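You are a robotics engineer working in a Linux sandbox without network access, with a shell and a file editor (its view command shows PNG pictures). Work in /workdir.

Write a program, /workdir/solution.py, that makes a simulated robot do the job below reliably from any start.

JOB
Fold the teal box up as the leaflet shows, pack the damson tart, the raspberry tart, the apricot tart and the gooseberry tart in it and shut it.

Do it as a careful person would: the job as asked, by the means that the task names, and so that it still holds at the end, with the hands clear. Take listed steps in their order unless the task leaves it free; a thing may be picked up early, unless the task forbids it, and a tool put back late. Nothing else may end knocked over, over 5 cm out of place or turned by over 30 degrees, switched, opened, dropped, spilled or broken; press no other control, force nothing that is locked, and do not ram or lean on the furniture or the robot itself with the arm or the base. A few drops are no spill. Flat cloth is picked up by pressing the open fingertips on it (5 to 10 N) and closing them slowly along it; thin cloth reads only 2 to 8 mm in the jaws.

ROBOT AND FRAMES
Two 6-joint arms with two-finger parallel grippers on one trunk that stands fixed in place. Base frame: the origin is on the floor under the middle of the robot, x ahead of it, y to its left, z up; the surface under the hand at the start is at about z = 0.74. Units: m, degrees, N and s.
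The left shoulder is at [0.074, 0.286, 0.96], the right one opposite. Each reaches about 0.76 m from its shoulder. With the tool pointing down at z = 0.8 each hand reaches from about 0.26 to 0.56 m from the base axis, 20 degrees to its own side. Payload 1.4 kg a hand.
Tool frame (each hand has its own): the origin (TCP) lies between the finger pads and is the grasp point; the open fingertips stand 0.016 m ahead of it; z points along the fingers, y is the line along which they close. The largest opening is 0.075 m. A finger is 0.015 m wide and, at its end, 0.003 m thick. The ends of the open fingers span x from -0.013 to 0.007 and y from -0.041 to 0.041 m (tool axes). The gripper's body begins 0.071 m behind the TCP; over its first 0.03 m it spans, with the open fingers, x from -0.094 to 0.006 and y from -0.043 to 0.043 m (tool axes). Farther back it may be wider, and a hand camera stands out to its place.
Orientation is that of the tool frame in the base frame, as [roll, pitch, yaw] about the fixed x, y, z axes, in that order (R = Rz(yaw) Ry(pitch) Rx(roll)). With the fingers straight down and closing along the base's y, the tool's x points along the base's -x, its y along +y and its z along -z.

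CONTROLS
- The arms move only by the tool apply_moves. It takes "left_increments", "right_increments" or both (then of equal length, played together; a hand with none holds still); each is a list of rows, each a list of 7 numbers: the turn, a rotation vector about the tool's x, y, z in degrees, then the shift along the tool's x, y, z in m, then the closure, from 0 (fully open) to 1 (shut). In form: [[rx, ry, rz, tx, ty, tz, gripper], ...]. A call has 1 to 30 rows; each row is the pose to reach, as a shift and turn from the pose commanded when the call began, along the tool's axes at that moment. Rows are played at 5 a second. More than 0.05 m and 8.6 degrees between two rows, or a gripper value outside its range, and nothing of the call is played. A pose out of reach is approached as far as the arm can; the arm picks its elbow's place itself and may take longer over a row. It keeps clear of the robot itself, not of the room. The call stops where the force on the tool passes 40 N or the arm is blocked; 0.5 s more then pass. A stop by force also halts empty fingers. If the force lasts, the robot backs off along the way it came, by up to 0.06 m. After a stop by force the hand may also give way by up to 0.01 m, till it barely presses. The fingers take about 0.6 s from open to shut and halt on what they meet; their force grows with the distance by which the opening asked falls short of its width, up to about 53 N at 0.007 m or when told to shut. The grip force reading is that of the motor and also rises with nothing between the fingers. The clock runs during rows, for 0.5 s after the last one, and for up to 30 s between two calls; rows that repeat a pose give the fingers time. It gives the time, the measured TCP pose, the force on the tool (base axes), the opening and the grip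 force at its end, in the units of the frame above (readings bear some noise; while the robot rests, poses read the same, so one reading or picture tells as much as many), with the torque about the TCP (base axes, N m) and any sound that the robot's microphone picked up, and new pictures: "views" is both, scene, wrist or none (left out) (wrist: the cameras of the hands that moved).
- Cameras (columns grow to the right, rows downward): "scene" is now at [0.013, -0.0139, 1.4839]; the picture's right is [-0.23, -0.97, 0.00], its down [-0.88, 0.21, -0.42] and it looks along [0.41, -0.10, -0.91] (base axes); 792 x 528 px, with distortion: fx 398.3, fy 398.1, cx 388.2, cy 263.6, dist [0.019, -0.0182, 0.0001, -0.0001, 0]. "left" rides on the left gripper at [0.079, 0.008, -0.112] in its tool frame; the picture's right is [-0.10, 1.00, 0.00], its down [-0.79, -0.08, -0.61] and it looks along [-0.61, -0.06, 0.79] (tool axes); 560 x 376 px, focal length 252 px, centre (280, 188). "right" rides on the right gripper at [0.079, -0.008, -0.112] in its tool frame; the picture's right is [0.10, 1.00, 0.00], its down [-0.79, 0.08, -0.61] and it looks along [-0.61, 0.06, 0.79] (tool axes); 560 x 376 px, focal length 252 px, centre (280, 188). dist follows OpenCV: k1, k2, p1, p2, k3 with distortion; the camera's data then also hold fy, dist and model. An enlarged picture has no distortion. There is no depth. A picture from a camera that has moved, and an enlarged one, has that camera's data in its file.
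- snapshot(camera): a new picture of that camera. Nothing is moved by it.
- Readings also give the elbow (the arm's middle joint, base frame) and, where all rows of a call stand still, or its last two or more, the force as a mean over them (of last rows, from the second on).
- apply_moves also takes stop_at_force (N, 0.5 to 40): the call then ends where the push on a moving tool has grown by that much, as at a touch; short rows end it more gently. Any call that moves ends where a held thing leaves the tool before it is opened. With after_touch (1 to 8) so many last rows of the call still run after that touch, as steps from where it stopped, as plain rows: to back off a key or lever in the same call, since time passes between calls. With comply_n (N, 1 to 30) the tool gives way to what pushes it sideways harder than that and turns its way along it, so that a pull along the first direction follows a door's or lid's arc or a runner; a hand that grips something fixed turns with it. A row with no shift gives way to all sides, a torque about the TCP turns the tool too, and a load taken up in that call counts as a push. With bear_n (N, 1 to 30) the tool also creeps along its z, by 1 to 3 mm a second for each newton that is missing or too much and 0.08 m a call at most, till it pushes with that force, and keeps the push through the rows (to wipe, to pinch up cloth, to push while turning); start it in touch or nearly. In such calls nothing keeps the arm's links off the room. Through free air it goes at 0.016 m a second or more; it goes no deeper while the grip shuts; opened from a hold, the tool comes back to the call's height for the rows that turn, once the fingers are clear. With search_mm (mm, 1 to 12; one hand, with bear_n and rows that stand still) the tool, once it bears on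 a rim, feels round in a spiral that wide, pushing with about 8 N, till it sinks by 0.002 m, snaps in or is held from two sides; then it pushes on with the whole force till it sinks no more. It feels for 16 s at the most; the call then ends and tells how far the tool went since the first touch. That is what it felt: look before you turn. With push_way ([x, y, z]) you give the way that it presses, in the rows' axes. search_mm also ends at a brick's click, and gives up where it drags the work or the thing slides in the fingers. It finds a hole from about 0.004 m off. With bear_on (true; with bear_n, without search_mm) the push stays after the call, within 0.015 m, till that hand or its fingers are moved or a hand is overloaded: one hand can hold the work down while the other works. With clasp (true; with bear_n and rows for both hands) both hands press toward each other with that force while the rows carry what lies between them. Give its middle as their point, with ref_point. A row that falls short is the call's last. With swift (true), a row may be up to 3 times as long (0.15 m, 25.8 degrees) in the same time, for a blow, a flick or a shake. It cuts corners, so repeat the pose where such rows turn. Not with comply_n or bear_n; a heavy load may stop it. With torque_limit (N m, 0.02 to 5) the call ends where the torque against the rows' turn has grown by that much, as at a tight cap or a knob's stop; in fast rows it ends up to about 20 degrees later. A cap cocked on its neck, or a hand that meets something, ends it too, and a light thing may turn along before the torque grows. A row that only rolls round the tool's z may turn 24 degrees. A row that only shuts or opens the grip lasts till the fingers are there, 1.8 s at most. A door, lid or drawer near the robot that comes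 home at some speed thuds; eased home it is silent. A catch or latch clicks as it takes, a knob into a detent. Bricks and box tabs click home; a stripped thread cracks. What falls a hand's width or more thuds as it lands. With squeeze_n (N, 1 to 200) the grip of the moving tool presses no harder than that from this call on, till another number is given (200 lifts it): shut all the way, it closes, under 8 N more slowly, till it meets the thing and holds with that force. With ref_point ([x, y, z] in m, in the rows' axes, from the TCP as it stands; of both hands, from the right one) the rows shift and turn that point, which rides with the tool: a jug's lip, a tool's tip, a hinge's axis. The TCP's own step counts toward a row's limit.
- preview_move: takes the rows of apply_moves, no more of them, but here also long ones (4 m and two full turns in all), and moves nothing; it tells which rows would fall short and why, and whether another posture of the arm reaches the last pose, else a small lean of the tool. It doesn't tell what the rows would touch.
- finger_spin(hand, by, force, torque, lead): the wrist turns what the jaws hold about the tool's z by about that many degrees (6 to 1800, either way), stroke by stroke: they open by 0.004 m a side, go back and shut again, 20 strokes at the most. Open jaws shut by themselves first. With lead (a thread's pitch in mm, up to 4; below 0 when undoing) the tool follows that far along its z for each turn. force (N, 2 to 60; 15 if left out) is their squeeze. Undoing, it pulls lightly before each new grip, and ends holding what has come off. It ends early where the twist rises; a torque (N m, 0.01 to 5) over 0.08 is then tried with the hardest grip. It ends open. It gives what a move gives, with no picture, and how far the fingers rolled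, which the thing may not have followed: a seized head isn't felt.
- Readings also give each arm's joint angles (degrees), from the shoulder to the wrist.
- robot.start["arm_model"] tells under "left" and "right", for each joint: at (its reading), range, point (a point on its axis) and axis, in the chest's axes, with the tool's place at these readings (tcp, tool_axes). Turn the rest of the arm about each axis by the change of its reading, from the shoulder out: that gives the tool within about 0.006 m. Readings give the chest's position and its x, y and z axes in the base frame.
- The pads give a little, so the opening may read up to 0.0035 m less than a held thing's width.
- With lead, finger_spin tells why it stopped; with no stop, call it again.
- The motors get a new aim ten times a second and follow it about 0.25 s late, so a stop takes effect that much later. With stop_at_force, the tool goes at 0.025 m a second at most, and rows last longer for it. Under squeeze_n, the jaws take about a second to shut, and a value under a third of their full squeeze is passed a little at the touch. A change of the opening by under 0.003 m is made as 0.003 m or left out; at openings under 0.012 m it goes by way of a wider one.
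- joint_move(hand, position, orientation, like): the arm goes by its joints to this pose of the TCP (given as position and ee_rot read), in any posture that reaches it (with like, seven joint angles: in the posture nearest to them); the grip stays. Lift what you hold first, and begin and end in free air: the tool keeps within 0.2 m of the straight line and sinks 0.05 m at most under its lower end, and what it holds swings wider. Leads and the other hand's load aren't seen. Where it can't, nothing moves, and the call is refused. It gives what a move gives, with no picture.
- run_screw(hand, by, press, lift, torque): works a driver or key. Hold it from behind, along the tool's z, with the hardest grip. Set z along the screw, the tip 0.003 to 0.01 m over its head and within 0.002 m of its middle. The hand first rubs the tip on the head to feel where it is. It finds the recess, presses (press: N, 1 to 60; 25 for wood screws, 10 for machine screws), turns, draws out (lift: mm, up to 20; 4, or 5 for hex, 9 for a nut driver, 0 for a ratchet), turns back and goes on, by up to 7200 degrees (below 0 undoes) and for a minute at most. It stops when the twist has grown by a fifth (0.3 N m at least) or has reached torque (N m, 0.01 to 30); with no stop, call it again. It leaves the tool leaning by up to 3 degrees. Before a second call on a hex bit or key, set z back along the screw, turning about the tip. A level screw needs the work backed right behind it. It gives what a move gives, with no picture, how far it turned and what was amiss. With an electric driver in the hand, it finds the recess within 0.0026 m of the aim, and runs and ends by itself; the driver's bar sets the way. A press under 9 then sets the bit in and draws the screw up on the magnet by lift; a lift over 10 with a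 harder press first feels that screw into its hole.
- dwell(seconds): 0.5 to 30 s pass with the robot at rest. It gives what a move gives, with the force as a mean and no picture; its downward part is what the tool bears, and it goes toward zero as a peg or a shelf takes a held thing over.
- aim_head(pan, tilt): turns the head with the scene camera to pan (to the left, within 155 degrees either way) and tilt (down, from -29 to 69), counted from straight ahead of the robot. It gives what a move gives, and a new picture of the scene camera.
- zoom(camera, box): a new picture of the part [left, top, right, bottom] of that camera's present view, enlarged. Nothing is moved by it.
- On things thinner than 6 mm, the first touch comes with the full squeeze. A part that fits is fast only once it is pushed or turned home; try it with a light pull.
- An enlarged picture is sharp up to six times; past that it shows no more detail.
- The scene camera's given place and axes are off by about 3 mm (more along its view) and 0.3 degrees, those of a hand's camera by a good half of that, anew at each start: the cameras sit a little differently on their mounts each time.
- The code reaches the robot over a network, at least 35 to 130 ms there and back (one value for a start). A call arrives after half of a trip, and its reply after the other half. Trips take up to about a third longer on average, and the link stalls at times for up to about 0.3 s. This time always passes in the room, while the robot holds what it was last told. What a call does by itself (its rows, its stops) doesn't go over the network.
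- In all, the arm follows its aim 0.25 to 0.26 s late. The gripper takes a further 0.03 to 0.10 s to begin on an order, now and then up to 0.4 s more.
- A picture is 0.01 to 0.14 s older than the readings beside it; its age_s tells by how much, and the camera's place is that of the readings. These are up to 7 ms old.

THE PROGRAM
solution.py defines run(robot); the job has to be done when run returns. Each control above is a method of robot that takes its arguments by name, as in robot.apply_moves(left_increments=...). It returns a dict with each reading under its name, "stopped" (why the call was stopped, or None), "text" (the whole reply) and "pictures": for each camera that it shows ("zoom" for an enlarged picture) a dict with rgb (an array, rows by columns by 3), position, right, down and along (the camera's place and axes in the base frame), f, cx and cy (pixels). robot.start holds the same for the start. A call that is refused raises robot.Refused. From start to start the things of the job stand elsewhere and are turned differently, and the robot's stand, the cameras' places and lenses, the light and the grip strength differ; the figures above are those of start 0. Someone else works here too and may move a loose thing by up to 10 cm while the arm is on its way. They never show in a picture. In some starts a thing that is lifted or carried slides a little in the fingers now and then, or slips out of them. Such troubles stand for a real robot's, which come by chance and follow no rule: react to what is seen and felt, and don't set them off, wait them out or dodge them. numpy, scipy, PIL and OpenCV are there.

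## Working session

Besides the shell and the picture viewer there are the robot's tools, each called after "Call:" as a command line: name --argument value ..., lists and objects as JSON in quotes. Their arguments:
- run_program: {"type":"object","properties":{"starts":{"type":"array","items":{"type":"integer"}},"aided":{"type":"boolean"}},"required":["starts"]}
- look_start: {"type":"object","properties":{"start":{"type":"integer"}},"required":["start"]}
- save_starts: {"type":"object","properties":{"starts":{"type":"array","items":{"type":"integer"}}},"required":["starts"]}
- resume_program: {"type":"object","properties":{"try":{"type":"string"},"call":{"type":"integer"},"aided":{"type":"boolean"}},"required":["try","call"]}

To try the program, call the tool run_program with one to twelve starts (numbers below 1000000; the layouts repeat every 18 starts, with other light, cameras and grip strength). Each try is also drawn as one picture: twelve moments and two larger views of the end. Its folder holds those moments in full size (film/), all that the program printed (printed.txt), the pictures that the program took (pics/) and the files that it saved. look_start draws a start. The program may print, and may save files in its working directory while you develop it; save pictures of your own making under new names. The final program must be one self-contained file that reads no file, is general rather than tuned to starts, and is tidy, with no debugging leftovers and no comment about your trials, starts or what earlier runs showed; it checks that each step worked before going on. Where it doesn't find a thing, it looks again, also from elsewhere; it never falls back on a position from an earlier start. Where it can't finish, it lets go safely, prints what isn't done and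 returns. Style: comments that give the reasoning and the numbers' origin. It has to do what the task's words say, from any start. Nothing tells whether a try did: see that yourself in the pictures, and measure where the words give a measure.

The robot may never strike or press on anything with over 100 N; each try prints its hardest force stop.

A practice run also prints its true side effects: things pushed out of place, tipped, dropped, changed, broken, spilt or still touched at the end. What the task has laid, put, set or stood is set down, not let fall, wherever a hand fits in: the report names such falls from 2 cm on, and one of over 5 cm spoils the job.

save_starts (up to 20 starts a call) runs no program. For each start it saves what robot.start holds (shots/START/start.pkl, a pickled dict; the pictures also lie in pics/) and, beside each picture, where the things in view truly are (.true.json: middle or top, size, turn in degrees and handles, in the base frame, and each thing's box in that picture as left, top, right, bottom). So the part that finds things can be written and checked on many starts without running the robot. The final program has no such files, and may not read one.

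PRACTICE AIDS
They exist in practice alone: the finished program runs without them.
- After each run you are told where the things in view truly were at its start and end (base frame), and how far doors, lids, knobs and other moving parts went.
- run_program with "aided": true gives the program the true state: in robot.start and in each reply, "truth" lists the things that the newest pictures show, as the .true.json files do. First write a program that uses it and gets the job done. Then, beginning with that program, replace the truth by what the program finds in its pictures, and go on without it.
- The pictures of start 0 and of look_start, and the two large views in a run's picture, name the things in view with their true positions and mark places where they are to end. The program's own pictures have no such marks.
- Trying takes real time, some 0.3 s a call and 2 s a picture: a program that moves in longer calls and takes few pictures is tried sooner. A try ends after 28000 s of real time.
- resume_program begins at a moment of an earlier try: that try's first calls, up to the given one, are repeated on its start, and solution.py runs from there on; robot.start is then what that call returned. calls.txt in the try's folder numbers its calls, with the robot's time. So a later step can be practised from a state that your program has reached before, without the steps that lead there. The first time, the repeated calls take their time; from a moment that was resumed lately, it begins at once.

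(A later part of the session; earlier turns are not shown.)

Call:
run_program --starts '[139,140,141,142,143,144,145,146,147,148,149,150]'

```text
start 139: the program ran to its end; ended at 1772 s after 720 calls; force stops 0; side effects: none; picture: runs/120_start139/film.png
truly, at the start (base frame, m): teal box middle [0.408, 0.082, 0.741], turned 13.0 degrees; damson tart middle [0.442, -0.299, 0.761], turned 137.0 degrees; teal box inside top [0.408, 0.083, 0.743], turned 13.0 degrees; raspberry tart middle [0.381, -0.241, 0.761], turned 160.0 degrees; apricot tart middle [0.38, -0.364, 0.761], turned -177.0 degrees; gooseberry tart middle [0.319, -0.307, 0.761], turned -154.0 degrees; cooling board middle [0.38, -0.303, 0.746], turned 137.0 degrees; teal box left front ear middle [0.331, -0.052, 0.741], turned to -0.0 degrees (shut 90.0, open 0.0); teal box left side middle [0.305, 0.058, 0.741], turned to 0.0 degrees (shut 90.0, open 0.0); teal box front wall middle [0.433, -0.026, 0.741], turned to -0.0 degrees (shut 90.0, open 0.0); teal box wall top middle [0.439, -0.053, 0.741], turned to -0.0 degrees (shut 90.0, open 0.0); teal box inner wall middle [0.445, -0.079, 0.741], turned to 0.0 degrees (shut 90.0, open 0.0); teal box left back ear middle [0.28, 0.165, 0.741], turned to 0.0 degrees (shut 90.0, open 0.0); teal box back wall middle [0.383, 0.19, 0.741], turned to -0.0 degrees (shut 90.0, open 0.0); teal box right front ear middle [0.536, -0.004, 0.741], turned to -0.0 degrees (shut 90.0, open 0.0); teal box right side middle [0.511, 0.106, 0.741], turned to 0.0 degrees (shut 90.0, open 0.0)
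truly, at the end (base frame, m): teal box middle [0.417, 0.13, 0.741], turned 15.0 degrees; damson tart middle [0.443, 0.174, 0.752], turned 152.0 degrees; teal box inside top [0.416, 0.132, 0.743], turned 15.0 degrees; raspberry tart middle [0.373, 0.155, 0.752], turned 175.0 degrees; apricot tart middle [0.459, 0.106, 0.752], turned 168.0 degrees; gooseberry tart middle [0.393, 0.087, 0.752], turned -109.0 degrees
truly, parts that move: teal box left front ear turns from 90 (shut) to 0 (open) degrees: -0 at the start, -0.6 to 149.9 on the way, 89.6 at the end; teal box left side turns from 90 (shut) to 0 (open) degrees: 0 at the start, 0 to 133 on the way, 89.6 at the end; teal box front wall turns from 90 (shut) to 0 (open) degrees: -0 at the start, -0 to 90.9 on the way, 89.4 at the end; teal box wall top turns from 90 (shut) to 0 (open) degrees: -0 at the start, -0 to 97.2 on the way, 87.3 at the end; teal box inner wall turns from 90 (shut) to 0 (open) degrees: 0 at the start, 0 to 104 on the way, 91.9 at the end; teal box left back ear turns from 90 (shut) to 0 (open) degrees: 0 at the start, -0.1 to 149.8 on the way, 89.4 at the end; teal box back wall turns from 90 (shut) to 0 (open) degrees: -0 at the start, -1.4 to 90.5 on the way, 87.5 at the end; teal box right front ear turns from 90 (shut) to 0 (open) degrees: -0 at the start, -0.1 to 147.3 on the way, 89.6 at the end
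raising the sides: the left hand missed the card
raising the sides: the left hand lost its hold
raising the sides: the left hand missed the card
raising the sides: the left hand lost its hold
The box is folded, packed and shut.

start 140: the program ran to its end; ended at 1517 s after 637 calls; force stops 0; side effects: none; picture: runs/120_start140/film.png
truly, at the start (base frame, m): teal box middle [0.468, 0.136, 0.741], turned -23.0 degrees; damson tart middle [0.483, -0.315, 0.761], turned 43.0 degrees; teal box inside top [0.469, 0.138, 0.743], turned -23.0 degrees; raspberry tart middle [0.544, -0.257, 0.761], turned 66.0 degrees; apricot tart middle [0.422, -0.249, 0.761], turned 89.0 degrees; gooseberry tart middle [0.483, -0.192, 0.761], turned 112.0 degrees; teal box left front ear middle [0.327, 0.074, 0.742], turned to -0.0 degrees (shut 90.0, open 0.0); teal box inner wall middle [0.403, -0.016, 0.741], turned to -0.0 degrees (shut 90.0, open 0.0); teal box wall top middle [0.414, 0.009, 0.741], turned to -0.0 degrees (shut 90.0, open 0.0); teal box front wall middle [0.424, 0.034, 0.741], turned to -0.0 degrees (shut 90.0, open 0.0); teal box left side middle [0.371, 0.178, 0.741], turned to 0.0 degrees (shut 90.0, open 0.0); teal box right front ear middle [0.521, -0.009, 0.741], turned to -0.0 degrees (shut 90.0, open 0.0); teal box left back ear middle [0.414, 0.279, 0.741], turned to 0.0 degrees (shut 90.0, open 0.0); teal box right side middle [0.565, 0.095, 0.741], turned to -0.0 degrees (shut 90.0, open 0.0); teal box back wall middle [0.511, 0.238, 0.742], turned to 0.0 degrees (shut 90.0, open 0.0); teal box right back ear middle [0.608, 0.196, 0.741], turned to 0.0 degrees (shut 90.0, open 0.0)
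truly, at the end (base frame, m): teal box middle [0.424, 0.149, 0.741], turned 14.0 degrees; damson tart middle [0.449, 0.194, 0.752], turned 43.0 degrees; apricot tart middle [0.381, 0.175, 0.752], turned 119.0 degrees
truly, parts that move: teal box left front ear turns from 90 (shut) to 0 (open) degrees: -0 at the start, -0.7 to 147.6 on the way, 89.6 at the end; teal box inner wall turns from 90 (shut) to 0 (open) degrees: -0 at the start, -0 to 104.8 on the way, 93.1 at the end; teal box wall top turns from 90 (shut) to 0 (open) degrees: -0 at the start, -0 to 97.1 on the way, 86 at the end; teal box front wall turns from 90 (shut) to 0 (open) degrees: -0 at the start, -0 to 91.1 on the way, 89.4 at the end; teal box left side turns from 90 (shut) to 0 (open) degrees: 0 at the start, 0 to 132.5 on the way, 90 at the end; teal box right front ear turns from 90 (shut) to 0 (open) degrees: -0 at the start, -0 to 146.9 on the way, 89.6 at the end; teal box left back ear turns from 90 (shut) to 0 (open) degrees: 0 at the start, -0.6 to 150.1 on the way, 89.4 at the end; teal box right side turns from 90 (shut) to 0 (open) degrees: -0 at the start, -0 to 133.2 on the way, 89.6 at the end
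The box is folded, packed and shut.

start 141: the program ran to its end; ended at 1688 s after 714 calls; force stops 0; side effects: sr tart raspberry broken; picture: runs/120_start141/film.png
truly, at the start (base frame, m): teal box middle [0.328, 0.155, 0.741], turned -5.0 degrees; damson tart middle [0.567, -0.12, 0.761], turned 84.0 degrees; teal box inside top [0.328, 0.157, 0.743], turned -5.0 degrees; raspberry tart middle [0.576, -0.036, 0.761], turned 107.0 degrees; apricot tart middle [0.477, -0.11, 0.761], turned 130.0 degrees; gooseberry tart middle [0.487, -0.026, 0.761], turned 153.0 degrees; teal box left front ear middle [0.213, 0.052, 0.741], turned to -0.0 degrees (shut 90.0, open 0.0); teal box front wall middle [0.318, 0.045, 0.741], turned to -0.0 degrees (shut 90.0, open 0.0); teal box left side middle [0.222, 0.164, 0.741], turned to 0.0 degrees (shut 90.0, open 0.0); teal box wall top middle [0.316, 0.018, 0.741], turned to -0.0 degrees (shut 90.0, open 0.0); teal box inner wall middle [0.314, -0.009, 0.741], turned to 0.0 degrees (shut 90.0, open 0.0); teal box right front ear middle [0.424, 0.035, 0.741], turned to -0.0 degrees (shut 90.0, open 0.0); teal box right side middle [0.433, 0.147, 0.741], turned to 0.0 degrees (shut 90.0, open 0.0); teal box left back ear middle [0.232, 0.274, 0.741], turned to 0.0 degrees (shut 90.0, open 0.0); teal box back wall middle [0.337, 0.266, 0.741], turned to -0.0 degrees (shut 90.0, open 0.0); teal box right back ear middle [0.442, 0.256, 0.741], turned to 0.0 degrees (shut 90.0, open 0.0)
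truly, at the end (base frame, m): teal box middle [0.423, 0.143, 0.741], turned 14.0 degrees; teal box inside top [0.423, 0.144, 0.743], turned 14.0 degrees; raspberry tart middle [0.47, 0.119, 0.752], turned 92.0 degrees; gooseberry tart middle [0.399, 0.1, 0.752], turned -103.0 degrees; wooden peg middle [0.3, -0.92, 0.748], turned -75.0 degrees
truly, parts that move: teal box left front ear turns from 90 (shut) to 0 (open) degrees: -0 at the start, -1.2 to 148.2 on the way, 89.6 at the end; teal box front wall turns from 90 (shut) to 0 (open) degrees: -0 at the start, -0 to 90.9 on the way, 89.4 at the end; teal box left side turns from 90 (shut) to 0 (open) degrees: 0 at the start, 0 to 131.7 on the way, 89.4 at the end; teal box wall top turns from 90 (shut) to 0 (open) degrees: -0 at the start, -0 to 97.8 on the way, 86.7 at the end; teal box inner wall turns from 90 (shut) to 0 (open) degrees: 0 at the start, 0 to 102.6 on the way, 92.4 at the end; teal box right front ear turns from 90 (shut) to 0 (open) degrees: -0 at the start, -0 to 145.8 on the way, 89.6 at the end; teal box right side turns from 90 (shut) to 0 (open) degrees: 0 at the start, 0 to 133.2 on the way, 89.2 at the end; teal box left back ear turns from 90 (shut) to 0 (open) degrees: 0 at the start, -0.5 to 148.9 on the way, 89.4 at the end
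The box is folded, packed and shut.

start 142: the program ran to its end; ended at 1565 s after 662 calls; force stops 0; side effects: none; picture: runs/120_start142/film.png
truly, at the start (base frame, m): teal box middle [0.35, 0.087, 0.741], turned 52.0 degrees; damson tart middle [0.505, -0.209, 0.761], turned 157.0 degrees; teal box inside top [0.349, 0.088, 0.743], turned 52.0 degrees; raspberry tart middle [0.427, -0.176, 0.761], turned -180.0 degrees; apricot tart middle [0.47, -0.292, 0.761], turned -157.0 degrees; gooseberry tart middle [0.392, -0.259, 0.761], turned -134.0 degrees; teal box left side middle [0.285, 0.003, 0.741], turned to 0.0 degrees (shut 90.0, open 0.0); teal box left back ear middle [0.198, 0.07, 0.741], turned to 0.0 degrees (shut 90.0, open 0.0); teal box back wall middle [0.262, 0.154, 0.741], turned to -0.0 degrees (shut 90.0, open 0.0); cooling board middle [0.449, -0.234, 0.746], turned 157.0 degrees; teal box left front ear middle [0.375, -0.066, 0.741], turned to -0.0 degrees (shut 90.0, open 0.0); teal box right side middle [0.415, 0.17, 0.741], turned to -0.0 degrees (shut 90.0, open 0.0); teal box lid middle [0.179, 0.219, 0.741], turned to -0.0 degrees (shut 90.0, open 0.0); teal box right back ear middle [0.327, 0.237, 0.741], turned to 0.0 degrees (shut 90.0, open 0.0); teal box front wall middle [0.438, 0.019, 0.741], turned to -0.0 degrees (shut 90.0, open 0.0); teal box wall top middle [0.459, 0.002, 0.741], turned to 0.0 degrees (shut 90.0, open 0.0)
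truly, at the end (base frame, m): teal box middle [0.42, 0.14, 0.741], turned 15.0 degrees; damson tart middle [0.443, 0.184, 0.752], turned 173.0 degrees; teal box inside top [0.419, 0.142, 0.743], turned 15.0 degrees; raspberry tart middle [0.461, 0.116, 0.752], turned 165.0 degrees; apricot tart middle [0.376, 0.165, 0.752], turned -141.0 degrees; gooseberry tart middle [0.395, 0.097, 0.752], turned -87.0 degrees
truly, parts that move: teal box left side turns from 90 (shut) to 0 (open) degrees: 0 at the start, 0 to 132.9 on the way, 89.6 at the end; teal box left back ear turns from 90 (shut) to 0 (open) degrees: 0 at the start, -0.2 to 149 on the way, 89.4 at the end; teal box back wall turns from 90 (shut) to 0 (open) degrees: -0 at the start, -0.3 to 90.5 on the way, 87.5 at the end; teal box left front ear turns from 90 (shut) to 0 (open) degrees: -0 at the start, -0.5 to 147.2 on the way, 89.6 at the end; teal box right side turns from 90 (shut) to 0 (open) degrees: -0 at the start, -0 to 133.1 on the way, 89.6 at the end; teal box lid turns from 90 (shut) to 0 (open) degrees: -0 at the start, -2 to 94.6 on the way, 94.6 at the end; teal box right back ear turns from 90 (shut) to 0 (open) degrees: 0 at the start, 0 to 150 on the way, 89.4 at the end; teal box front wall turns from 90 (shut) to 0 (open) degrees: -0 at the start, -0 to 90.7 on the way, 89.4 at the end
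packing the gooseberry tart: the gooseberry tart has been moved
The box is folded, packed and shut.

start 143: the program ran to its end; ended at 1437 s after 610 calls; force stops 0; side effects: none; picture: runs/120_start143/film.png
truly, at the start (base frame, m): teal box middle [0.463, 0.248, 0.741], turned 17.0 degrees; damson tart middle [0.386, -0.218, 0.761], turned 28.0 degrees; teal box inside top [0.463, 0.249, 0.743], turned 17.0 degrees; raspberry tart middle [0.46, -0.179, 0.761], turned 51.0 degrees; apricot tart middle [0.343, -0.139, 0.761], turned 74.0 degrees; gooseberry tart middle [0.417, -0.099, 0.761], turned 97.0 degrees; teal box left side middle [0.362, 0.216, 0.741], turned to 0.0 degrees (shut 90.0, open 0.0); teal box left front ear middle [0.395, 0.109, 0.741], turned to -0.0 degrees (shut 90.0, open 0.0); teal box left back ear middle [0.33, 0.322, 0.741], turned to 0.0 degrees (shut 90.0, open 0.0); teal box front wall middle [0.496, 0.142, 0.741], turned to -0.0 degrees (shut 90.0, open 0.0); cooling board middle [0.401, -0.159, 0.746], turned 28.0 degrees; teal box wall top middle [0.504, 0.116, 0.741], turned to -0.0 degrees (shut 90.0, open 0.0); teal box back wall middle [0.43, 0.353, 0.741], turned to -0.0 degrees (shut 90.0, open 0.0); teal box inner wall middle [0.512, 0.09, 0.741], turned to 0.0 degrees (shut 90.0, open 0.0); teal box right side middle [0.564, 0.279, 0.741], turned to 0.0 degrees (shut 90.0, open 0.0); teal box left lid wing middle [0.307, 0.429, 0.741], turned to 0.0 degrees (shut 90.0, open 0.0)
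truly, at the end (base frame, m): teal box middle [0.427, 0.15, 0.741], turned 15.0 degrees; teal box inside top [0.427, 0.151, 0.743], turned 15.0 degrees; raspberry tart middle [0.471, 0.123, 0.752], turned 80.0 degrees; apricot tart middle [0.384, 0.172, 0.752], turned 89.0 degrees; gooseberry tart middle [0.406, 0.103, 0.752], turned -159.0 degrees; wooden peg middle [0.351, -0.87, 0.748], turned -75.0 degrees
truly, parts that move: teal box left side turns from 90 (shut) to 0 (open) degrees: 0 at the start, 0 to 132.9 on the way, 89.8 at the end; teal box left front ear turns from 90 (shut) to 0 (open) degrees: -0 at the start, -0.3 to 147.4 on the way, 89.6 at the end; teal box left back ear turns from 90 (shut) to 0 (open) degrees: 0 at the start, -0.1 to 149.9 on the way, 89.4 at the end; teal box front wall turns from 90 (shut) to 0 (open) degrees: -0 at the start, -0 to 91 on the way, 89.4 at the end; teal box wall top turns from 90 (shut) to 0 (open) degrees: -0 at the start, -0 to 97.2 on the way, 86.1 at the end; teal box back wall turns from 90 (shut) to 0 (open) degrees: -0 at the start, -0.5 to 90.5 on the way, 87.5 at the end; teal box inner wall turns from 90 (shut) to 0 (open) degrees: 0 at the start, 0 to 104.8 on the way, 93.1 at the end; teal box right side turns from 90 (shut) to 0 (open) degrees: 0 at the start, 0 to 133.2 on the way, 89.6 at the end
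The box is folded, packed and shut.

start 144: the program ran to its end; ended at 1479 s after 612 calls; force stops 0; side effects: none; picture: runs/120_start144/film.png
truly, at the start (base frame, m): teal box middle [0.368, 0.126, 0.741], turned 37.0 degrees; damson tart middle [0.396, -0.217, 0.761], turned -147.0 degrees; teal box inside top [0.367, 0.127, 0.743], turned 37.0 degrees; raspberry tart middle [0.326, -0.263, 0.761], turned -124.0 degrees; apricot tart middle [0.445, -0.292, 0.761], turned -101.0 degrees; gooseberry tart middle [0.375, -0.338, 0.761], turned -78.0 degrees; teal box left side middle [0.284, 0.063, 0.741], turned to 0.0 degrees (shut 90.0, open 0.0); teal box left front ear middle [0.351, -0.027, 0.741], turned to -0.0 degrees (shut 90.0, open 0.0); teal box left back ear middle [0.218, 0.151, 0.741], turned to 0.0 degrees (shut 90.0, open 0.0); teal box front wall middle [0.435, 0.037, 0.741], turned to -0.0 degrees (shut 90.0, open 0.0); teal box back wall middle [0.302, 0.215, 0.741], turned to -0.0 degrees (shut 90.0, open 0.0); teal box wall top middle [0.451, 0.015, 0.741], turned to -0.0 degrees (shut 90.0, open 0.0); teal box inner wall middle [0.467, -0.006, 0.741], turned to 0.0 degrees (shut 90.0, open 0.0); teal box left lid wing middle [0.16, 0.244, 0.741], turned to 0.0 degrees (shut 90.0, open 0.0); teal box right side middle [0.453, 0.189, 0.741], turned to 0.0 degrees (shut 90.0, open 0.0); teal box right front ear middle [0.52, 0.099, 0.741], turned to -0.0 degrees (shut 90.0, open 0.0)
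truly, at the end (base frame, m): teal box middle [0.42, 0.14, 0.741], turned 14.0 degrees; damson tart middle [0.446, 0.184, 0.752], turned -147.0 degrees; raspberry tart middle [0.464, 0.116, 0.752], turned -169.0 degrees; apricot tart middle [0.378, 0.167, 0.752], turned -71.0 degrees; gooseberry tart middle [0.397, 0.096, 0.752], turned 26.0 degrees
truly, parts that move: teal box left side turns from 90 (shut) to 0 (open) degrees: 0 at the start, 0 to 133 on the way, 89.5 at the end; teal box left front ear turns from 90 (shut) to 0 (open) degrees: -0 at the start, -0.7 to 148.5 on the way, 89.6 at the end; teal box left back ear turns from 90 (shut) to 0 (open) degrees: 0 at the start, -0.2 to 149.6 on the way, 89.4 at the end; teal box front wall turns from 90 (shut) to 0 (open) degrees: -0 at the start, -0 to 90.9 on the way, 89.4 at the end; teal box back wall turns from 90 (shut) to 0 (open) degrees: -0 at the start, -0.4 to 90.5 on the way, 87.4 at the end; teal box wall top turns from 90 (shut) to 0 (open) degrees: -0 at the start, -0 to 97.1 on the way, 86 at the end; teal box inner wall turns from 90 (shut) to 0 (open) degrees: 0 at the start, 0 to 108.4 on the way, 93.2 at the end; teal box left lid wing turns from 90 (shut) to 0 (open) degrees: 0 at the start, 0 to 148.3 on the way, 87.8 at the end
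The box is folded, packed and shut.

start 145: the program ran to its end; ended at 1632 s after 692 calls; force stops 3, the hardest at 40 N; side effects: none; picture: runs/120_start145/film.png
truly, at the start (base frame, m): teal box middle [0.476, 0.154, 0.741], turned -13.0 degrees; damson tart middle [0.311, -0.085, 0.761], turned -101.0 degrees; teal box inside top [0.476, 0.156, 0.743], turned -13.0 degrees; raspberry tart middle [0.295, -0.167, 0.761], turned -78.0 degrees; apricot tart middle [0.4, -0.103, 0.761], turned -55.0 degrees; gooseberry tart middle [0.383, -0.185, 0.761], turned -32.0 degrees; cooling board middle [0.347, -0.135, 0.746], turned -101.0 degrees; teal box left front ear middle [0.348, 0.067, 0.741], turned to -0.0 degrees (shut 90.0, open 0.0); teal box left side middle [0.373, 0.177, 0.741], turned to 0.0 degrees (shut 90.0, open 0.0); teal box front wall middle [0.451, 0.046, 0.741], turned to -0.0 degrees (shut 90.0, open 0.0); teal box wall top middle [0.445, 0.019, 0.741], turned to -0.0 degrees (shut 90.0, open 0.0); teal box inner wall middle [0.44, -0.007, 0.741], turned to 0.0 degrees (shut 90.0, open 0.0); teal box left back ear middle [0.397, 0.285, 0.741], turned to 0.0 degrees (shut 90.0, open 0.0); teal box back wall middle [0.5, 0.262, 0.741], turned to -0.0 degrees (shut 90.0, open 0.0); teal box right front ear middle [0.554, 0.021, 0.741], turned to -0.0 degrees (shut 90.0, open 0.0); teal box right side middle [0.579, 0.131, 0.741], turned to 0.0 degrees (shut 90.0, open 0.0)
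truly, at the end (base frame, m): teal box middle [0.422, 0.141, 0.741], turned 16.0 degrees; damson tart middle [0.449, 0.184, 0.752], turned -146.0 degrees; teal box inside top [0.422, 0.143, 0.743], turned 16.0 degrees; raspberry tart middle [0.466, 0.116, 0.752], turned -138.0 degrees; apricot tart middle [0.378, 0.164, 0.752], turned -26.0 degrees; gooseberry tart middle [0.396, 0.098, 0.752], turned -48.0 degrees
truly, parts that move: teal box left front ear turns from 90 (shut) to 0 (open) degrees: -0 at the start, -0.3 to 149.2 on the way, 89.6 at the end; teal box left side turns from 90 (shut) to 0 (open) degrees: 0 at the start, 0 to 132.4 on the way, 89.6 at the end; teal box front wall turns from 90 (shut) to 0 (open) degrees: -0 at the start, -0 to 91 on the way, 89.4 at the end; teal box wall top turns from 90 (shut) to 0 (open) degrees: -0 at the start, -0 to 97.4 on the way, 87.7 at the end; teal box inner wall turns from 90 (shut) to 0 (open) degrees: 0 at the start, 0 to 103.5 on the way, 91.5 at the end; teal box left back ear turns from 90 (shut) to 0 (open) degrees: 0 at the start, -0.2 to 149.4 on the way, 89.4 at the end; teal box back wall turns from 90 (shut) to 0 (open) degrees: -0 at the start, -0.8 to 90.5 on the way, 87.5 at the end; teal box right front ear turns from 90 (shut) to 0 (open) degrees: -0 at the start, -1.5 to 146.7 on the way, 89.6 at the end
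The box is folded, packed and shut.

start 146: the program ran to its end; ended at 1568 s after 646 calls; force stops 1, the hardest at 40 N; side effects: none; picture: runs/120_start146/film.png
truly, at the start (base frame, m): teal box middle [0.435, 0.058, 0.741], turned 6.0 degrees; damson tart middle [0.435, -0.321, 0.761], turned -39.0 degrees; teal box inside top [0.435, 0.06, 0.743], turned 6.0 degrees; raspberry tart middle [0.501, -0.374, 0.761], turned -16.0 degrees; apricot tart middle [0.492, -0.251, 0.761], turned 7.0 degrees; gooseberry tart middle [0.557, -0.304, 0.761], turned 30.0 degrees; teal box left side middle [0.33, 0.048, 0.741], turned to 0.0 degrees (shut 90.0, open 0.0); teal box left front ear middle [0.341, -0.064, 0.741], turned to -0.0 degrees (shut 90.0, open 0.0); teal box left back ear middle [0.319, 0.158, 0.741], turned to 0.0 degrees (shut 90.0, open 0.0); cooling board middle [0.496, -0.312, 0.746], turned -39.0 degrees; teal box front wall middle [0.446, -0.052, 0.741], turned to -0.0 degrees (shut 90.0, open 0.0); teal box wall top middle [0.448, -0.079, 0.741], turned to -0.0 degrees (shut 90.0, open 0.0); teal box back wall middle [0.424, 0.169, 0.741], turned to -0.0 degrees (shut 90.0, open 0.0); teal box inner wall middle [0.451, -0.106, 0.741], turned to 0.0 degrees (shut 90.0, open 0.0); teal box left lid wing middle [0.319, 0.268, 0.741], turned to 0.0 degrees (shut 90.0, open 0.0); teal box right side middle [0.54, 0.069, 0.741], turned to 0.0 degrees (shut 90.0, open 0.0)
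truly, at the end (base frame, m): teal box middle [0.427, 0.128, 0.741], turned 13.0 degrees; damson tart middle [0.453, 0.17, 0.752], turned -38.0 degrees; raspberry tart middle [0.469, 0.103, 0.752], turned -31.0 degrees; apricot tart middle [0.384, 0.154, 0.752], turned 19.0 degrees; gooseberry tart middle [0.402, 0.084, 0.752], turned 134.0 degrees
truly, parts that move: teal box left side turns from 90 (shut) to 0 (open) degrees: 0 at the start, 0 to 133.4 on the way, 89.3 at the end; teal box left front ear turns from 90 (shut) to 0 (open) degrees: -0 at the start, -0.7 to 146.4 on the way, 89.6 at the end; teal box left back ear turns from 90 (shut) to 0 (open) degrees: 0 at the start, 0 to 150 on the way, 89.4 at the end; teal box front wall turns from 90 (shut) to 0 (open) degrees: -0 at the start, -0 to 90.9 on the way, 89.4 at the end; teal box wall top turns from 90 (shut) to 0 (open) degrees: -0 at the start, -0 to 97.3 on the way, 86.6 at the end; teal box back wall turns from 90 (shut) to 0 (open) degrees: -0 at the start, -0.7 to 90.5 on the way, 87.4 at the end; teal box inner wall turns from 90 (shut) to 0 (open) degrees: 0 at the start, 0 to 103.1 on the way, 92.5 at the end; teal box left lid wing turns from 90 (shut) to 0 (open) degrees: 0 at the start, 0 to 147.8 on the way, 87.7 at the end
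packing the apricot tart: the apricot tart has been moved
The box is folded, packed and shut.

start 147: the program ran to its end; ended at 1696 s after 751 calls; force stops 1, the hardest at 55 N; side effects: none; picture: runs/120_start147/film.png
truly, at the start (base frame, m): teal box middle [0.518, 0.296, 0.741], turned -12.0 degrees; damson tart middle [0.49, -0.148, 0.761], turned 27.0 degrees; raspberry tart middle [0.564, -0.11, 0.761], turned 50.0 degrees; apricot tart middle [0.449, -0.067, 0.761], turned 73.0 degrees; gooseberry tart middle [0.524, -0.029, 0.761], turned 96.0 degrees; teal box left front ear middle [0.391, 0.209, 0.741], turned to -0.0 degrees (shut 90.0, open 0.0); teal box inner wall middle [0.483, 0.135, 0.741], turned to 0.0 degrees (shut 90.0, open 0.0); teal box wall top middle [0.489, 0.161, 0.741], turned to -0.0 degrees (shut 90.0, open 0.0); teal box front wall middle [0.495, 0.188, 0.741], turned to -0.0 degrees (shut 90.0, open 0.0); teal box left side middle [0.415, 0.319, 0.741], turned to 0.0 degrees (shut 90.0, open 0.0); teal box right front ear middle [0.597, 0.164, 0.741], turned to -0.0 degrees (shut 90.0, open 0.0); teal box left back ear middle [0.438, 0.426, 0.741], turned to 0.0 degrees (shut 90.0, open 0.0); cooling board middle [0.507, -0.088, 0.746], turned 27.0 degrees; teal box right side middle [0.621, 0.274, 0.741], turned to 0.0 degrees (shut 90.0, open 0.0); teal box back wall middle [0.541, 0.405, 0.741], turned to -0.0 degrees (shut 90.0, open 0.0)
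truly, at the end (base frame, m): teal box middle [0.433, 0.122, 0.741], turned 14.0 degrees; damson tart middle [0.452, 0.162, 0.752], turned 41.0 degrees; teal box inside top [0.432, 0.124, 0.743], turned 14.0 degrees; apricot tart middle [0.472, 0.095, 0.752], turned 57.0 degrees
truly, parts that move: teal box left front ear turns from 90 (shut) to 0 (open) degrees: -0 at the start, -0.5 to 146.5 on the way, 89.6 at the end; teal box inner wall turns from 90 (shut) to 0 (open) degrees: 0 at the start, 0 to 104.8 on the way, 94.5 at the end; teal box wall top turns from 90 (shut) to 0 (open) degrees: -0 at the start, -0 to 97 on the way, 84.6 at the end; teal box front wall turns from 90 (shut) to 0 (open) degrees: -0 at the start, -0 to 91.1 on the way, 89.4 at the end; teal box left side turns from 90 (shut) to 0 (open) degrees: 0 at the start, 0 to 132.5 on the way, 90 at the end; teal box right front ear turns from 90 (shut) to 0 (open) degrees: -0 at the start, -0.1 to 145.6 on the way, 89.6 at the end; teal box left back ear turns from 90 (shut) to 0 (open) degrees: 0 at the start, -0.8 to 149.8 on the way, 89.4 at the end; teal box right side turns from 90 (shut) to 0 (open) degrees: 0 at the start, 0 to 133.4 on the way, 89.2 at the end
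The box is folded, packed and shut.

start 148: the program ran to its end; ended at 2140 s after 898 calls; force stops 1, the hardest at 40 N; side effects: none; picture: runs/120_start148/film.png
truly, at the start (base frame, m): teal box middle [0.325, 0.297, 0.741], turned 14.0 degrees; damson tart middle [0.512, -0.078, 0.761], turned -174.0 degrees; teal box inside top [0.324, 0.298, 0.743], turned 14.0 degrees; raspberry tart middle [0.429, -0.087, 0.761], turned -151.0 degrees; apricot tart middle [0.522, -0.167, 0.761], turned -128.0 degrees; gooseberry tart middle [0.438, -0.176, 0.761], turned -105.0 degrees; teal box front wall middle [0.352, 0.189, 0.741], turned to -0.0 degrees (shut 90.0, open 0.0); teal box wall top middle [0.358, 0.163, 0.741], turned to -0.0 degrees (shut 90.0, open 0.0); teal box inner wall middle [0.365, 0.136, 0.741], turned to 0.0 degrees (shut 90.0, open 0.0); teal box left front ear middle [0.25, 0.162, 0.741], turned to -0.0 degrees (shut 90.0, open 0.0); teal box right front ear middle [0.454, 0.213, 0.741], turned to -0.0 degrees (shut 90.0, open 0.0); teal box left side middle [0.222, 0.271, 0.741], turned to 0.0 degrees (shut 90.0, open 0.0); teal box right side middle [0.427, 0.322, 0.741], turned to 0.0 degrees (shut 90.0, open 0.0); teal box back wall middle [0.298, 0.404, 0.741], turned to -0.0 degrees (shut 90.0, open 0.0); teal box left back ear middle [0.195, 0.378, 0.741], turned to 0.0 degrees (shut 90.0, open 0.0); cooling board middle [0.475, -0.127, 0.746], turned -174.0 degrees
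truly, at the end (base frame, m): teal box middle [0.349, 0.24, 0.742], turned 9.0 degrees; damson tart middle [0.512, -0.078, 0.761], turned -174.0 degrees; teal box inside top [0.348, 0.242, 0.743], turned 9.0 degrees; raspberry tart middle [0.429, -0.087, 0.761], turned -151.0 degrees; apricot tart middle [0.522, -0.167, 0.761], turned -128.0 degrees; gooseberry tart middle [0.438, -0.176, 0.761], turned -105.0 degrees; teal box lid flap middle [0.301, 0.554, 0.742], turned to 0.0 degrees (shut 90.0, open 0.0); teal box left lid wing middle [0.221, 0.443, 0.742], turned to 0.0 degrees (shut 90.0, open 0.0); teal box lid middle [0.316, 0.454, 0.741], turned to -0.0 degrees (shut 90.0, open 0.0); teal box left back ear middle [0.246, 0.336, 0.765], turned to 0.1 degrees (shut 90.0, open 0.0); teal box right lid wing middle [0.41, 0.471, 0.742], turned to 0.7 degrees (shut 90.0, open 0.0); teal box back wall middle [0.332, 0.35, 0.742], turned to 0.0 degrees (shut 90.0, open 0.0); wooden peg middle [0.3, -0.92, 0.748], turned -75.0 degrees
truly, parts that move: teal box front wall turns from 90 (shut) to 0 (open) degrees: -0 at the start, -2.6 to 26.4 on the way, 0 at the end; teal box wall top turns from 90 (shut) to 0 (open) degrees: -0 at the start, -0.3 to 157.7 on the way, 83.5 at the end; teal box inner wall turns from 90 (shut) to 0 (open) degrees: 0 at the start, -1.5 to 13 on the way, -0.7 at the end; teal box left front ear turns from 90 (shut) to 0 (open) degrees: -0 at the start, -0.8 to 148.8 on the way, 87.8 at the end; teal box right front ear turns from 90 (shut) to 0 (open) degrees: -0 at the start, -0 to 146.8 on the way, 86.4 at the end; teal box left side turns from 90 (shut) to 0 (open) degrees: 0 at the start, 0 to 131.6 on the way, 77.3 at the end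; teal box right side turns from 90 (shut) to 0 (open) degrees: 0 at the start, 0 to 133 on the way, 78.2 at the end; teal box back wall turns from 90 (shut) to 0 (open) degrees: -0 at the start, -0.5 to 1.9 on the way, 0 at the end
raising the sides: the left hand lost its hold
Gave up (Failed('rolling the front wall over')). Not done: rolling the front wall over, turning the back ears in, loosening the wings, raising the back wall, folding the wings and the flap, packing the damson tart, packing the raspberry tart, packing the apricot tart, packing the gooseberry tart, shutting the lid.

start 149: the program ran to its end; ended at 1521 s after 621 calls; force stops 0; side effects: none; picture: runs/120_start149/film.png
truly, at the start (base frame, m): teal box middle [0.426, 0.081, 0.741], turned -25.0 degrees; damson tart middle [0.359, -0.348, 0.761], turned 38.0 degrees; teal box inside top [0.427, 0.083, 0.743], turned -25.0 degrees; raspberry tart middle [0.425, -0.296, 0.761], turned 61.0 degrees; apricot tart middle [0.304, -0.276, 0.761], turned 84.0 degrees; gooseberry tart middle [0.37, -0.225, 0.761], turned 107.0 degrees; teal box left front ear middle [0.283, 0.024, 0.741], turned to -0.0 degrees (shut 90.0, open 0.0); teal box left side middle [0.331, 0.126, 0.741], turned to 0.0 degrees (shut 90.0, open 0.0); teal box front wall middle [0.38, -0.019, 0.741], turned to -0.0 degrees (shut 90.0, open 0.0); teal box wall top middle [0.368, -0.044, 0.741], turned to -0.0 degrees (shut 90.0, open 0.0); cooling board middle [0.364, -0.286, 0.746], turned 38.0 degrees; teal box inner wall middle [0.357, -0.069, 0.741], turned to 0.0 degrees (shut 90.0, open 0.0); teal box left back ear middle [0.377, 0.226, 0.741], turned to 0.0 degrees (shut 90.0,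 open 0.0); teal box right front ear middle [0.475, -0.065, 0.741], turned to -0.0 degrees (shut 90.0, open 0.0); teal box back wall middle [0.473, 0.182, 0.741], turned to -0.0 degrees (shut 90.0, open 0.0); teal box right side middle [0.522, 0.037, 0.741], turned to 0.0 degrees (shut 90.0, open 0.0)
truly, at the end (base frame, m): teal box middle [0.425, 0.14, 0.741], turned 15.0 degrees; damson tart middle [0.45, 0.182, 0.752], turned 38.0 degrees; raspberry tart middle [0.468, 0.116, 0.752], turned 47.0 degrees; apricot tart middle [0.382, 0.164, 0.752], turned 84.0 degrees; gooseberry tart middle [0.403, 0.096, 0.752], turned -149.0 degrees
truly, parts that move: teal box left front ear turns from 90 (shut) to 0 (open) degrees: -0 at the start, -0.1 to 149.3 on the way, 89.6 at the end; teal box left side turns from 90 (shut) to 0 (open) degrees: 0 at the start, 0 to 132.7 on the way, 89.5 at the end; teal box front wall turns from 90 (shut) to 0 (open) degrees: -0 at the start, -0 to 91 on the way, 89.4 at the end; teal box wall top turns from 90 (shut) to 0 (open) degrees: -0 at the start, -0 to 97.5 on the way, 87.4 at the end; teal box inner wall turns from 90 (shut) to 0 (open) degrees: 0 at the start, 0 to 104.2 on the way, 91.7 at the end; teal box left back ear turns from 90 (shut) to 0 (open) degrees: 0 at the start, -0.3 to 149.1 on the way, 89.4 at the end; teal box right front ear turns from 90 (shut) to 0 (open) degrees: -0 at the start, -0 to 147.1 on the way, 89.6 at the end; teal box back wall turns from 90 (shut) to 0 (open) degrees: -0 at the start, -0.4 to 90.5 on the way, 87.4 at the end
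The box is folded, packed and shut.

start 150: the program ran to its end; ended at 1575 s after 669 calls; force stops 0; side effects: none; picture: runs/120_start150/film.png
truly, at the start (base frame, m): teal box middle [0.347, 0.221, 0.741], turned -36.0 degrees; damson tart middle [0.572, -0.27, 0.761], turned 91.0 degrees; teal box inside top [0.348, 0.222, 0.743], turned -36.0 degrees; raspberry tart middle [0.57, -0.186, 0.761], turned 114.0 degrees; apricot tart middle [0.482, -0.272, 0.761], turned 137.0 degrees; gooseberry tart middle [0.48, -0.188, 0.761], turned 160.0 degrees; teal box inner wall middle [0.249, 0.088, 0.741], turned to 0.0 degrees (shut 90.0, open 0.0); teal box wall top middle [0.265, 0.109, 0.741], turned to -0.0 degrees (shut 90.0, open 0.0); teal box front wall middle [0.282, 0.132, 0.741], turned to -0.0 degrees (shut 90.0, open 0.0); teal box right front ear middle [0.366, 0.068, 0.741], turned to -0.0 degrees (shut 90.0, open 0.0); teal box left front ear middle [0.195, 0.193, 0.741], turned to -0.0 degrees (shut 90.0, open 0.0); teal box right side middle [0.432, 0.158, 0.741], turned to 0.0 degrees (shut 90.0, open 0.0); teal box left side middle [0.262, 0.283, 0.741], turned to 0.0 degrees (shut 90.0, open 0.0); teal box back wall middle [0.413, 0.31, 0.741], turned to -0.0 degrees (shut 90.0, open 0.0); teal box right back ear middle [0.497, 0.247, 0.741], turned to 0.0 degrees (shut 90.0, open 0.0); teal box left back ear middle [0.327, 0.372, 0.741], turned to 0.0 degrees (shut 90.0, open 0.0)
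truly, at the end (base frame, m): teal box middle [0.417, 0.144, 0.741], turned 15.0 degrees; damson tart middle [0.442, 0.189, 0.752], turned 107.0 degrees; teal box inside top [0.416, 0.145, 0.743], turned 15.0 degrees; apricot tart middle [0.461, 0.118, 0.752], turned 123.0 degrees; gooseberry tart middle [0.391, 0.1, 0.752], turned -155.0 degrees
truly, parts that move: teal box inner wall turns from 90 (shut) to 0 (open) degrees: 0 at the start, 0 to 105 on the way, 92 at the end; teal box wall top turns from 90 (shut) to 0 (open) degrees: -0 at the start, -0 to 97.5 on the way, 87.1 at the end; teal box front wall turns from 90 (shut) to 0 (open) degrees: -0 at the start, -0 to 90.9 on the way, 89.4 at the end; teal box right front ear turns from 90 (shut) to 0 (open) degrees: -0 at the start, -1.9 to 147.6 on the way, 89.6 at the end; teal box left front ear turns from 90 (shut) to 0 (open) degrees: -0 at the start, -1.2 to 148.8 on the way, 89.6 at the end; teal box right side turns from 90 (shut) to 0 (open) degrees: 0 at the start, 0 to 133.5 on the way, 89.6 at the end; teal box left side turns from 90 (shut) to 0 (open) degrees: 0 at the start, 0 to 133 on the way, 89.6 at the end; teal box back wall turns from 90 (shut) to 0 (open) degrees: -0 at the start, -1.3 to 90.5 on the way, 87.5 at the end
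raising the sides: the left hand lost its hold
turning the front ears in: the box has changed its shape on the way
packing the damson tart: the damson tart has been moved
The box is folded, packed and shut.
```

```bash
cd /workdir; head -c 900 runs/120_start141/calls.txt; echo; for s in 141 145 146 147 148 139; do echo == $s; grep -i "stop" runs/120_start$s/calls.txt | cut -c1-200 | head -12; done; ls runs/120_start141/ runs/120_start141/film; ls runs/120_start141/pics/*.png | wc -l; cat tools/mont.py
```

```text
1 6.7 s apply_moves
2 10.1 s apply_moves
3 10.8 s joint_move
4 14.6 s apply_moves
5 15.4 s joint_move
6 16.5 s aim_head
7 16.5 s zoom
8 16.7 s zoom
9 16.9 s zoom
10 17.0 s zoom
11 23.4 s apply_moves
12 24.4 s dwell
13 24.4 s zoom
14 26.4 s apply_moves
15 27.5 s dwell
16 27.5 s zoom
17 29.9 s apply_moves
18 31.0 s dwell
19 31.0 s zoom
20 34.2 s apply_moves
21 35.2 s dwell
22 35.3 s zoom
23 38.8 s apply_moves
24 39.8 s dwell
25 39.9 s zoom
26 41.9 s apply_moves
27 42.9 s dwell
28 42.9 s zoom
29 44.9 s apply_moves
30 46.0 s dwell
31 46.0 s zoom
32 48.2 s apply_moves
33 49.2 s dwell
34 49.3 s zoom
35 50.9 s apply_moves
36 51.9 s dwell
37 52.0 s zoom
38 55.4 s apply_moves
39 56.4 s dwell
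40 56.5 s zoom
41 61.6 s apply_moves
42 62.6 s dwell
43 62.7 s zoom
44 69.3 s apply_moves
45 70.3 s apply_moves
46 71.3 s dwell
47 71.4 s zoom
48 78.1 s apply_moves
49 80.6 s apply_moves
50 81.4 s joint_move

== 141
== 145
== 146
== 147
== 148
== 139
runs/120_start141/:
calls.txt
film
film.png
pics
printed.txt
solution.py

runs/120_start141/film:
00_0s.png
01_35s.png
02_95s.png
03_137s.png
04_240s.png
05_355s.png
06_580s.png
07_807s.png
08_1005s.png
09_1187s.png
10_1468s.png
11_1688s.png
148
import sys,cv2,glob,numpy as np
# usage: mont.py run pattern cols [width] [first] [last]
run=sorted(glob.glob('runs/'+sys.argv[1]+'*'))[-1]
fs=sorted(sum([glob.glob(run+'/pics/*'+p+'.png') for p in sys.argv[2].split(',')],[])); cols=int(sys.argv[3]); w=int(sys.argv[4]) if len(sys.argv)>4 else 792
if len(sys.argv)>5: fs=fs[int(sys.argv[5]):(int(sys.argv[6]) if len(sys.argv)>6 else None)]
ims=[]
for f in fs:
    im=cv2.resize(cv2.imread(f),(w,w*2//3),interpolation=cv2.INTER_AREA); im=(255*(im/255.)**0.7).astype(np.uint8)
    cv2.putText(im,f.split('/')[-1][:-4],(3,14),0,0.5,(0,255,255),1); ims.append(im)
while len(ims)%cols: ims.append(0*ims[0])
cv2.imwrite('/tmp/a.png',np.vstack([np.hstack(ims[i:i+cols]) for i in range(0,len(ims),cols)]))
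```

```bash
cd /workdir && python3 tools/mont.py 120_start141 zoom 6 330 -30
```

```text
(no output)
```

View /tmp/a.png

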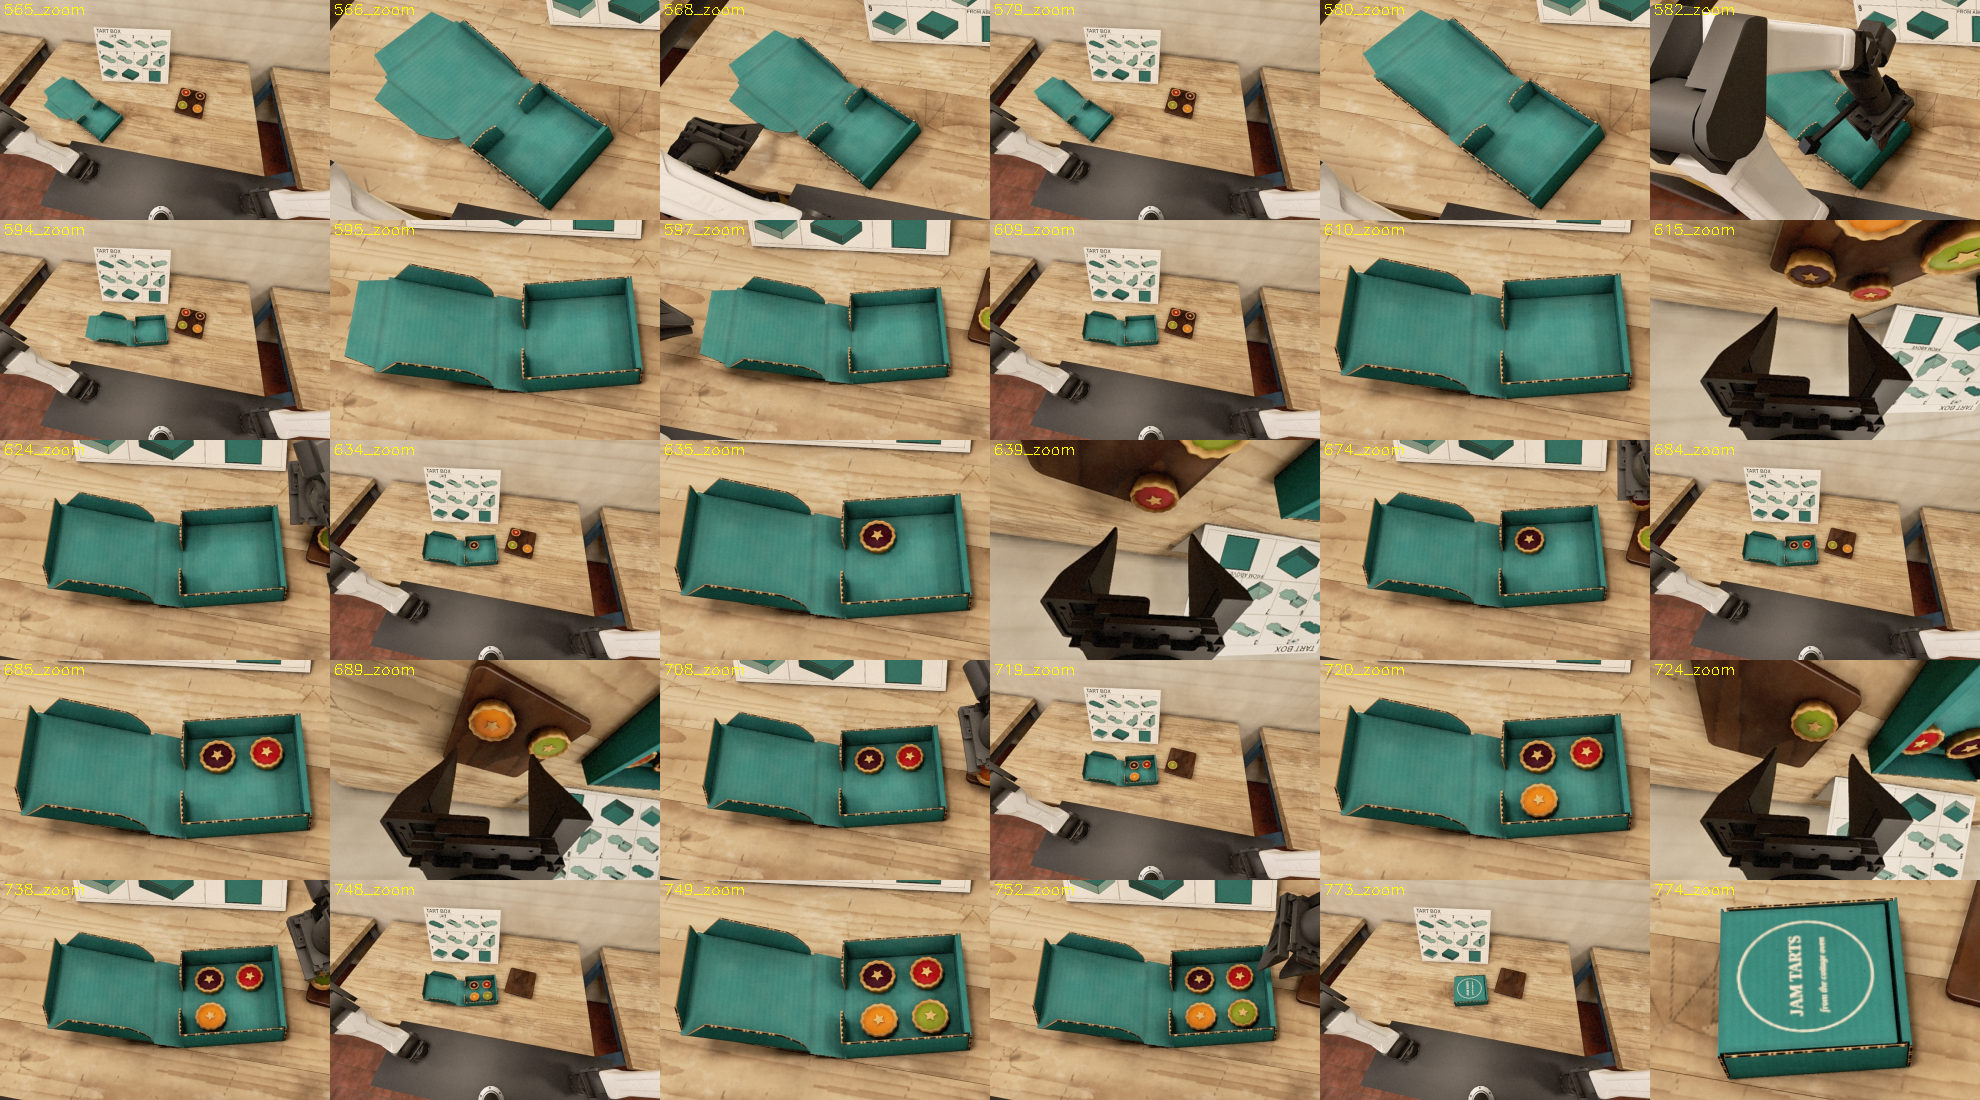

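```bash
cd /workdir && export OMP_NUM_THREADS=1 OPENBLAS_NUM_THREADS=1 && sed -n '548,630p' runs/120_start141/calls.txt | awk '{printf "%s:%s:%s ", $1,$2,substr($4,1,1)}'; echo; for s in 139 140 141 142 143 144 145 146 147 149 150; do echo -n "$s: "; tail -230 runs/120_start$s/calls.txt | awk '{printf "%s", substr($4,1,1)}' | grep -o "zaa\(adddd\)*" | awk '{printf "%d ", (length($0)-3)/5}'; echo; done; ls tools
```

```text
548:1375.1:a 549:1376.3:a 550:1377.2:a 551:1382.9:a 552:1383.7:j 553:1383.8:z 554:1383.9:z 555:1394.8:a 556:1396.5:a 557:1397.6:d 558:1397.6:z 559:1399.4:a 560:1400.6:a 561:1401.7:a 562:1402.7:d 563:1403.8:d 564:1404.8:d 565:1405.8:d 566:1408.2:a 567:1408.3:z 568:1410.9:a 569:1412.2:a 570:1413.3:d 571:1414.6:a 572:1416.0:a 573:1417.8:a 574:1424.5:a 575:1429.1:a 576:1429.8:j 577:1429.9:z 578:1430.0:z 579:1438.7:a 580:1441.0:a 581:1442.0:d 582:1442.1:z 583:1443.9:a 584:1445.2:a 585:1446.3:a 586:1447.3:d 587:1448.4:d 588:1449.4:d 589:1450.5:d 590:1452.2:a 591:1453.3:d 592:1454.3:d 593:1455.4:d 594:1456.4:d 595:1458.1:a 596:1459.2:d 597:1460.2:d 598:1461.3:d 599:1462.3:d 600:1464.2:a 601:1465.2:d 602:1466.3:d 603:1467.3:d 604:1468.4:d 605:1470.1:a 606:1471.1:d 607:1472.2:d 608:1473.2:d 609:1474.3:d 610:1480.0:a 611:1481.1:d 612:1482.1:d 613:1483.2:d 614:1484.2:d 615:1485.6:a 616:1485.6:z 617:1487.8:a 618:1489.2:a 619:1490.2:d 620:1491.6:a 621:1492.9:a 622:1494.7:a 623:1501.4:a 624:1505.4:a 625:1506.2:j 626:1506.2:z 627:1506.3:z 628:1514.8:a 629:1516.9:a 630:1518.0:d 
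139: 0 0 0 0 0 0 0 0 0 0 0 2 0 0 1 0 1 0 1 0 0 0 
140: 0 0 0 0 0 0 0 0 3 0 2 0 0 2 0 0 1 0 0 0 
141: 0 0 0 0 0 0 0 1 0 0 6 0 0 3 0 0 2 0 0 0 
142: 0 0 0 0 0 0 0 0 0 1 0 0 1 0 2 0 0 0 2 0 0 0 
143: 0 0 0 0 0 0 0 0 0 1 0 0 2 0 0 3 0 0 2 0 0 0 
144: 0 0 0 0 0 0 0 0 0 0 1 0 2 0 1 0 2 0 0 0 
145: 0 0 0 0 0 0 0 0 0 0 2 0 0 2 0 0 2 0 0 2 0 0 0 
146: 0 0 0 0 0 0 2 0 2 0 0 1 0 2 0 0 0 
147: 0 0 0 0 0 0 0 0 0 2 0 0 2 0 0 1 0 0 3 0 0 0 
149: 0 0 0 0 0 0 0 0 0 2 0 3 0 0 1 0 0 1 0 0 0 
150: 0 0 0 0 0 0 0 3 0 0 2 0 2 0 0 1 0 0 0 
build.sh
cal.py
crop.py
dry.py
ends.py
env.py
env0.pkl
errors.pkl
final.sh
fingerfit0.py
flat.py
handtarts.py
l.sh
last.sh
mont.py
off.py
over.py
p.sh
recal.py
rect.py
relook.py
scan.py
sim.py
sims.sh
sub.py
tartcache.py
tarttest.py
util.py
```

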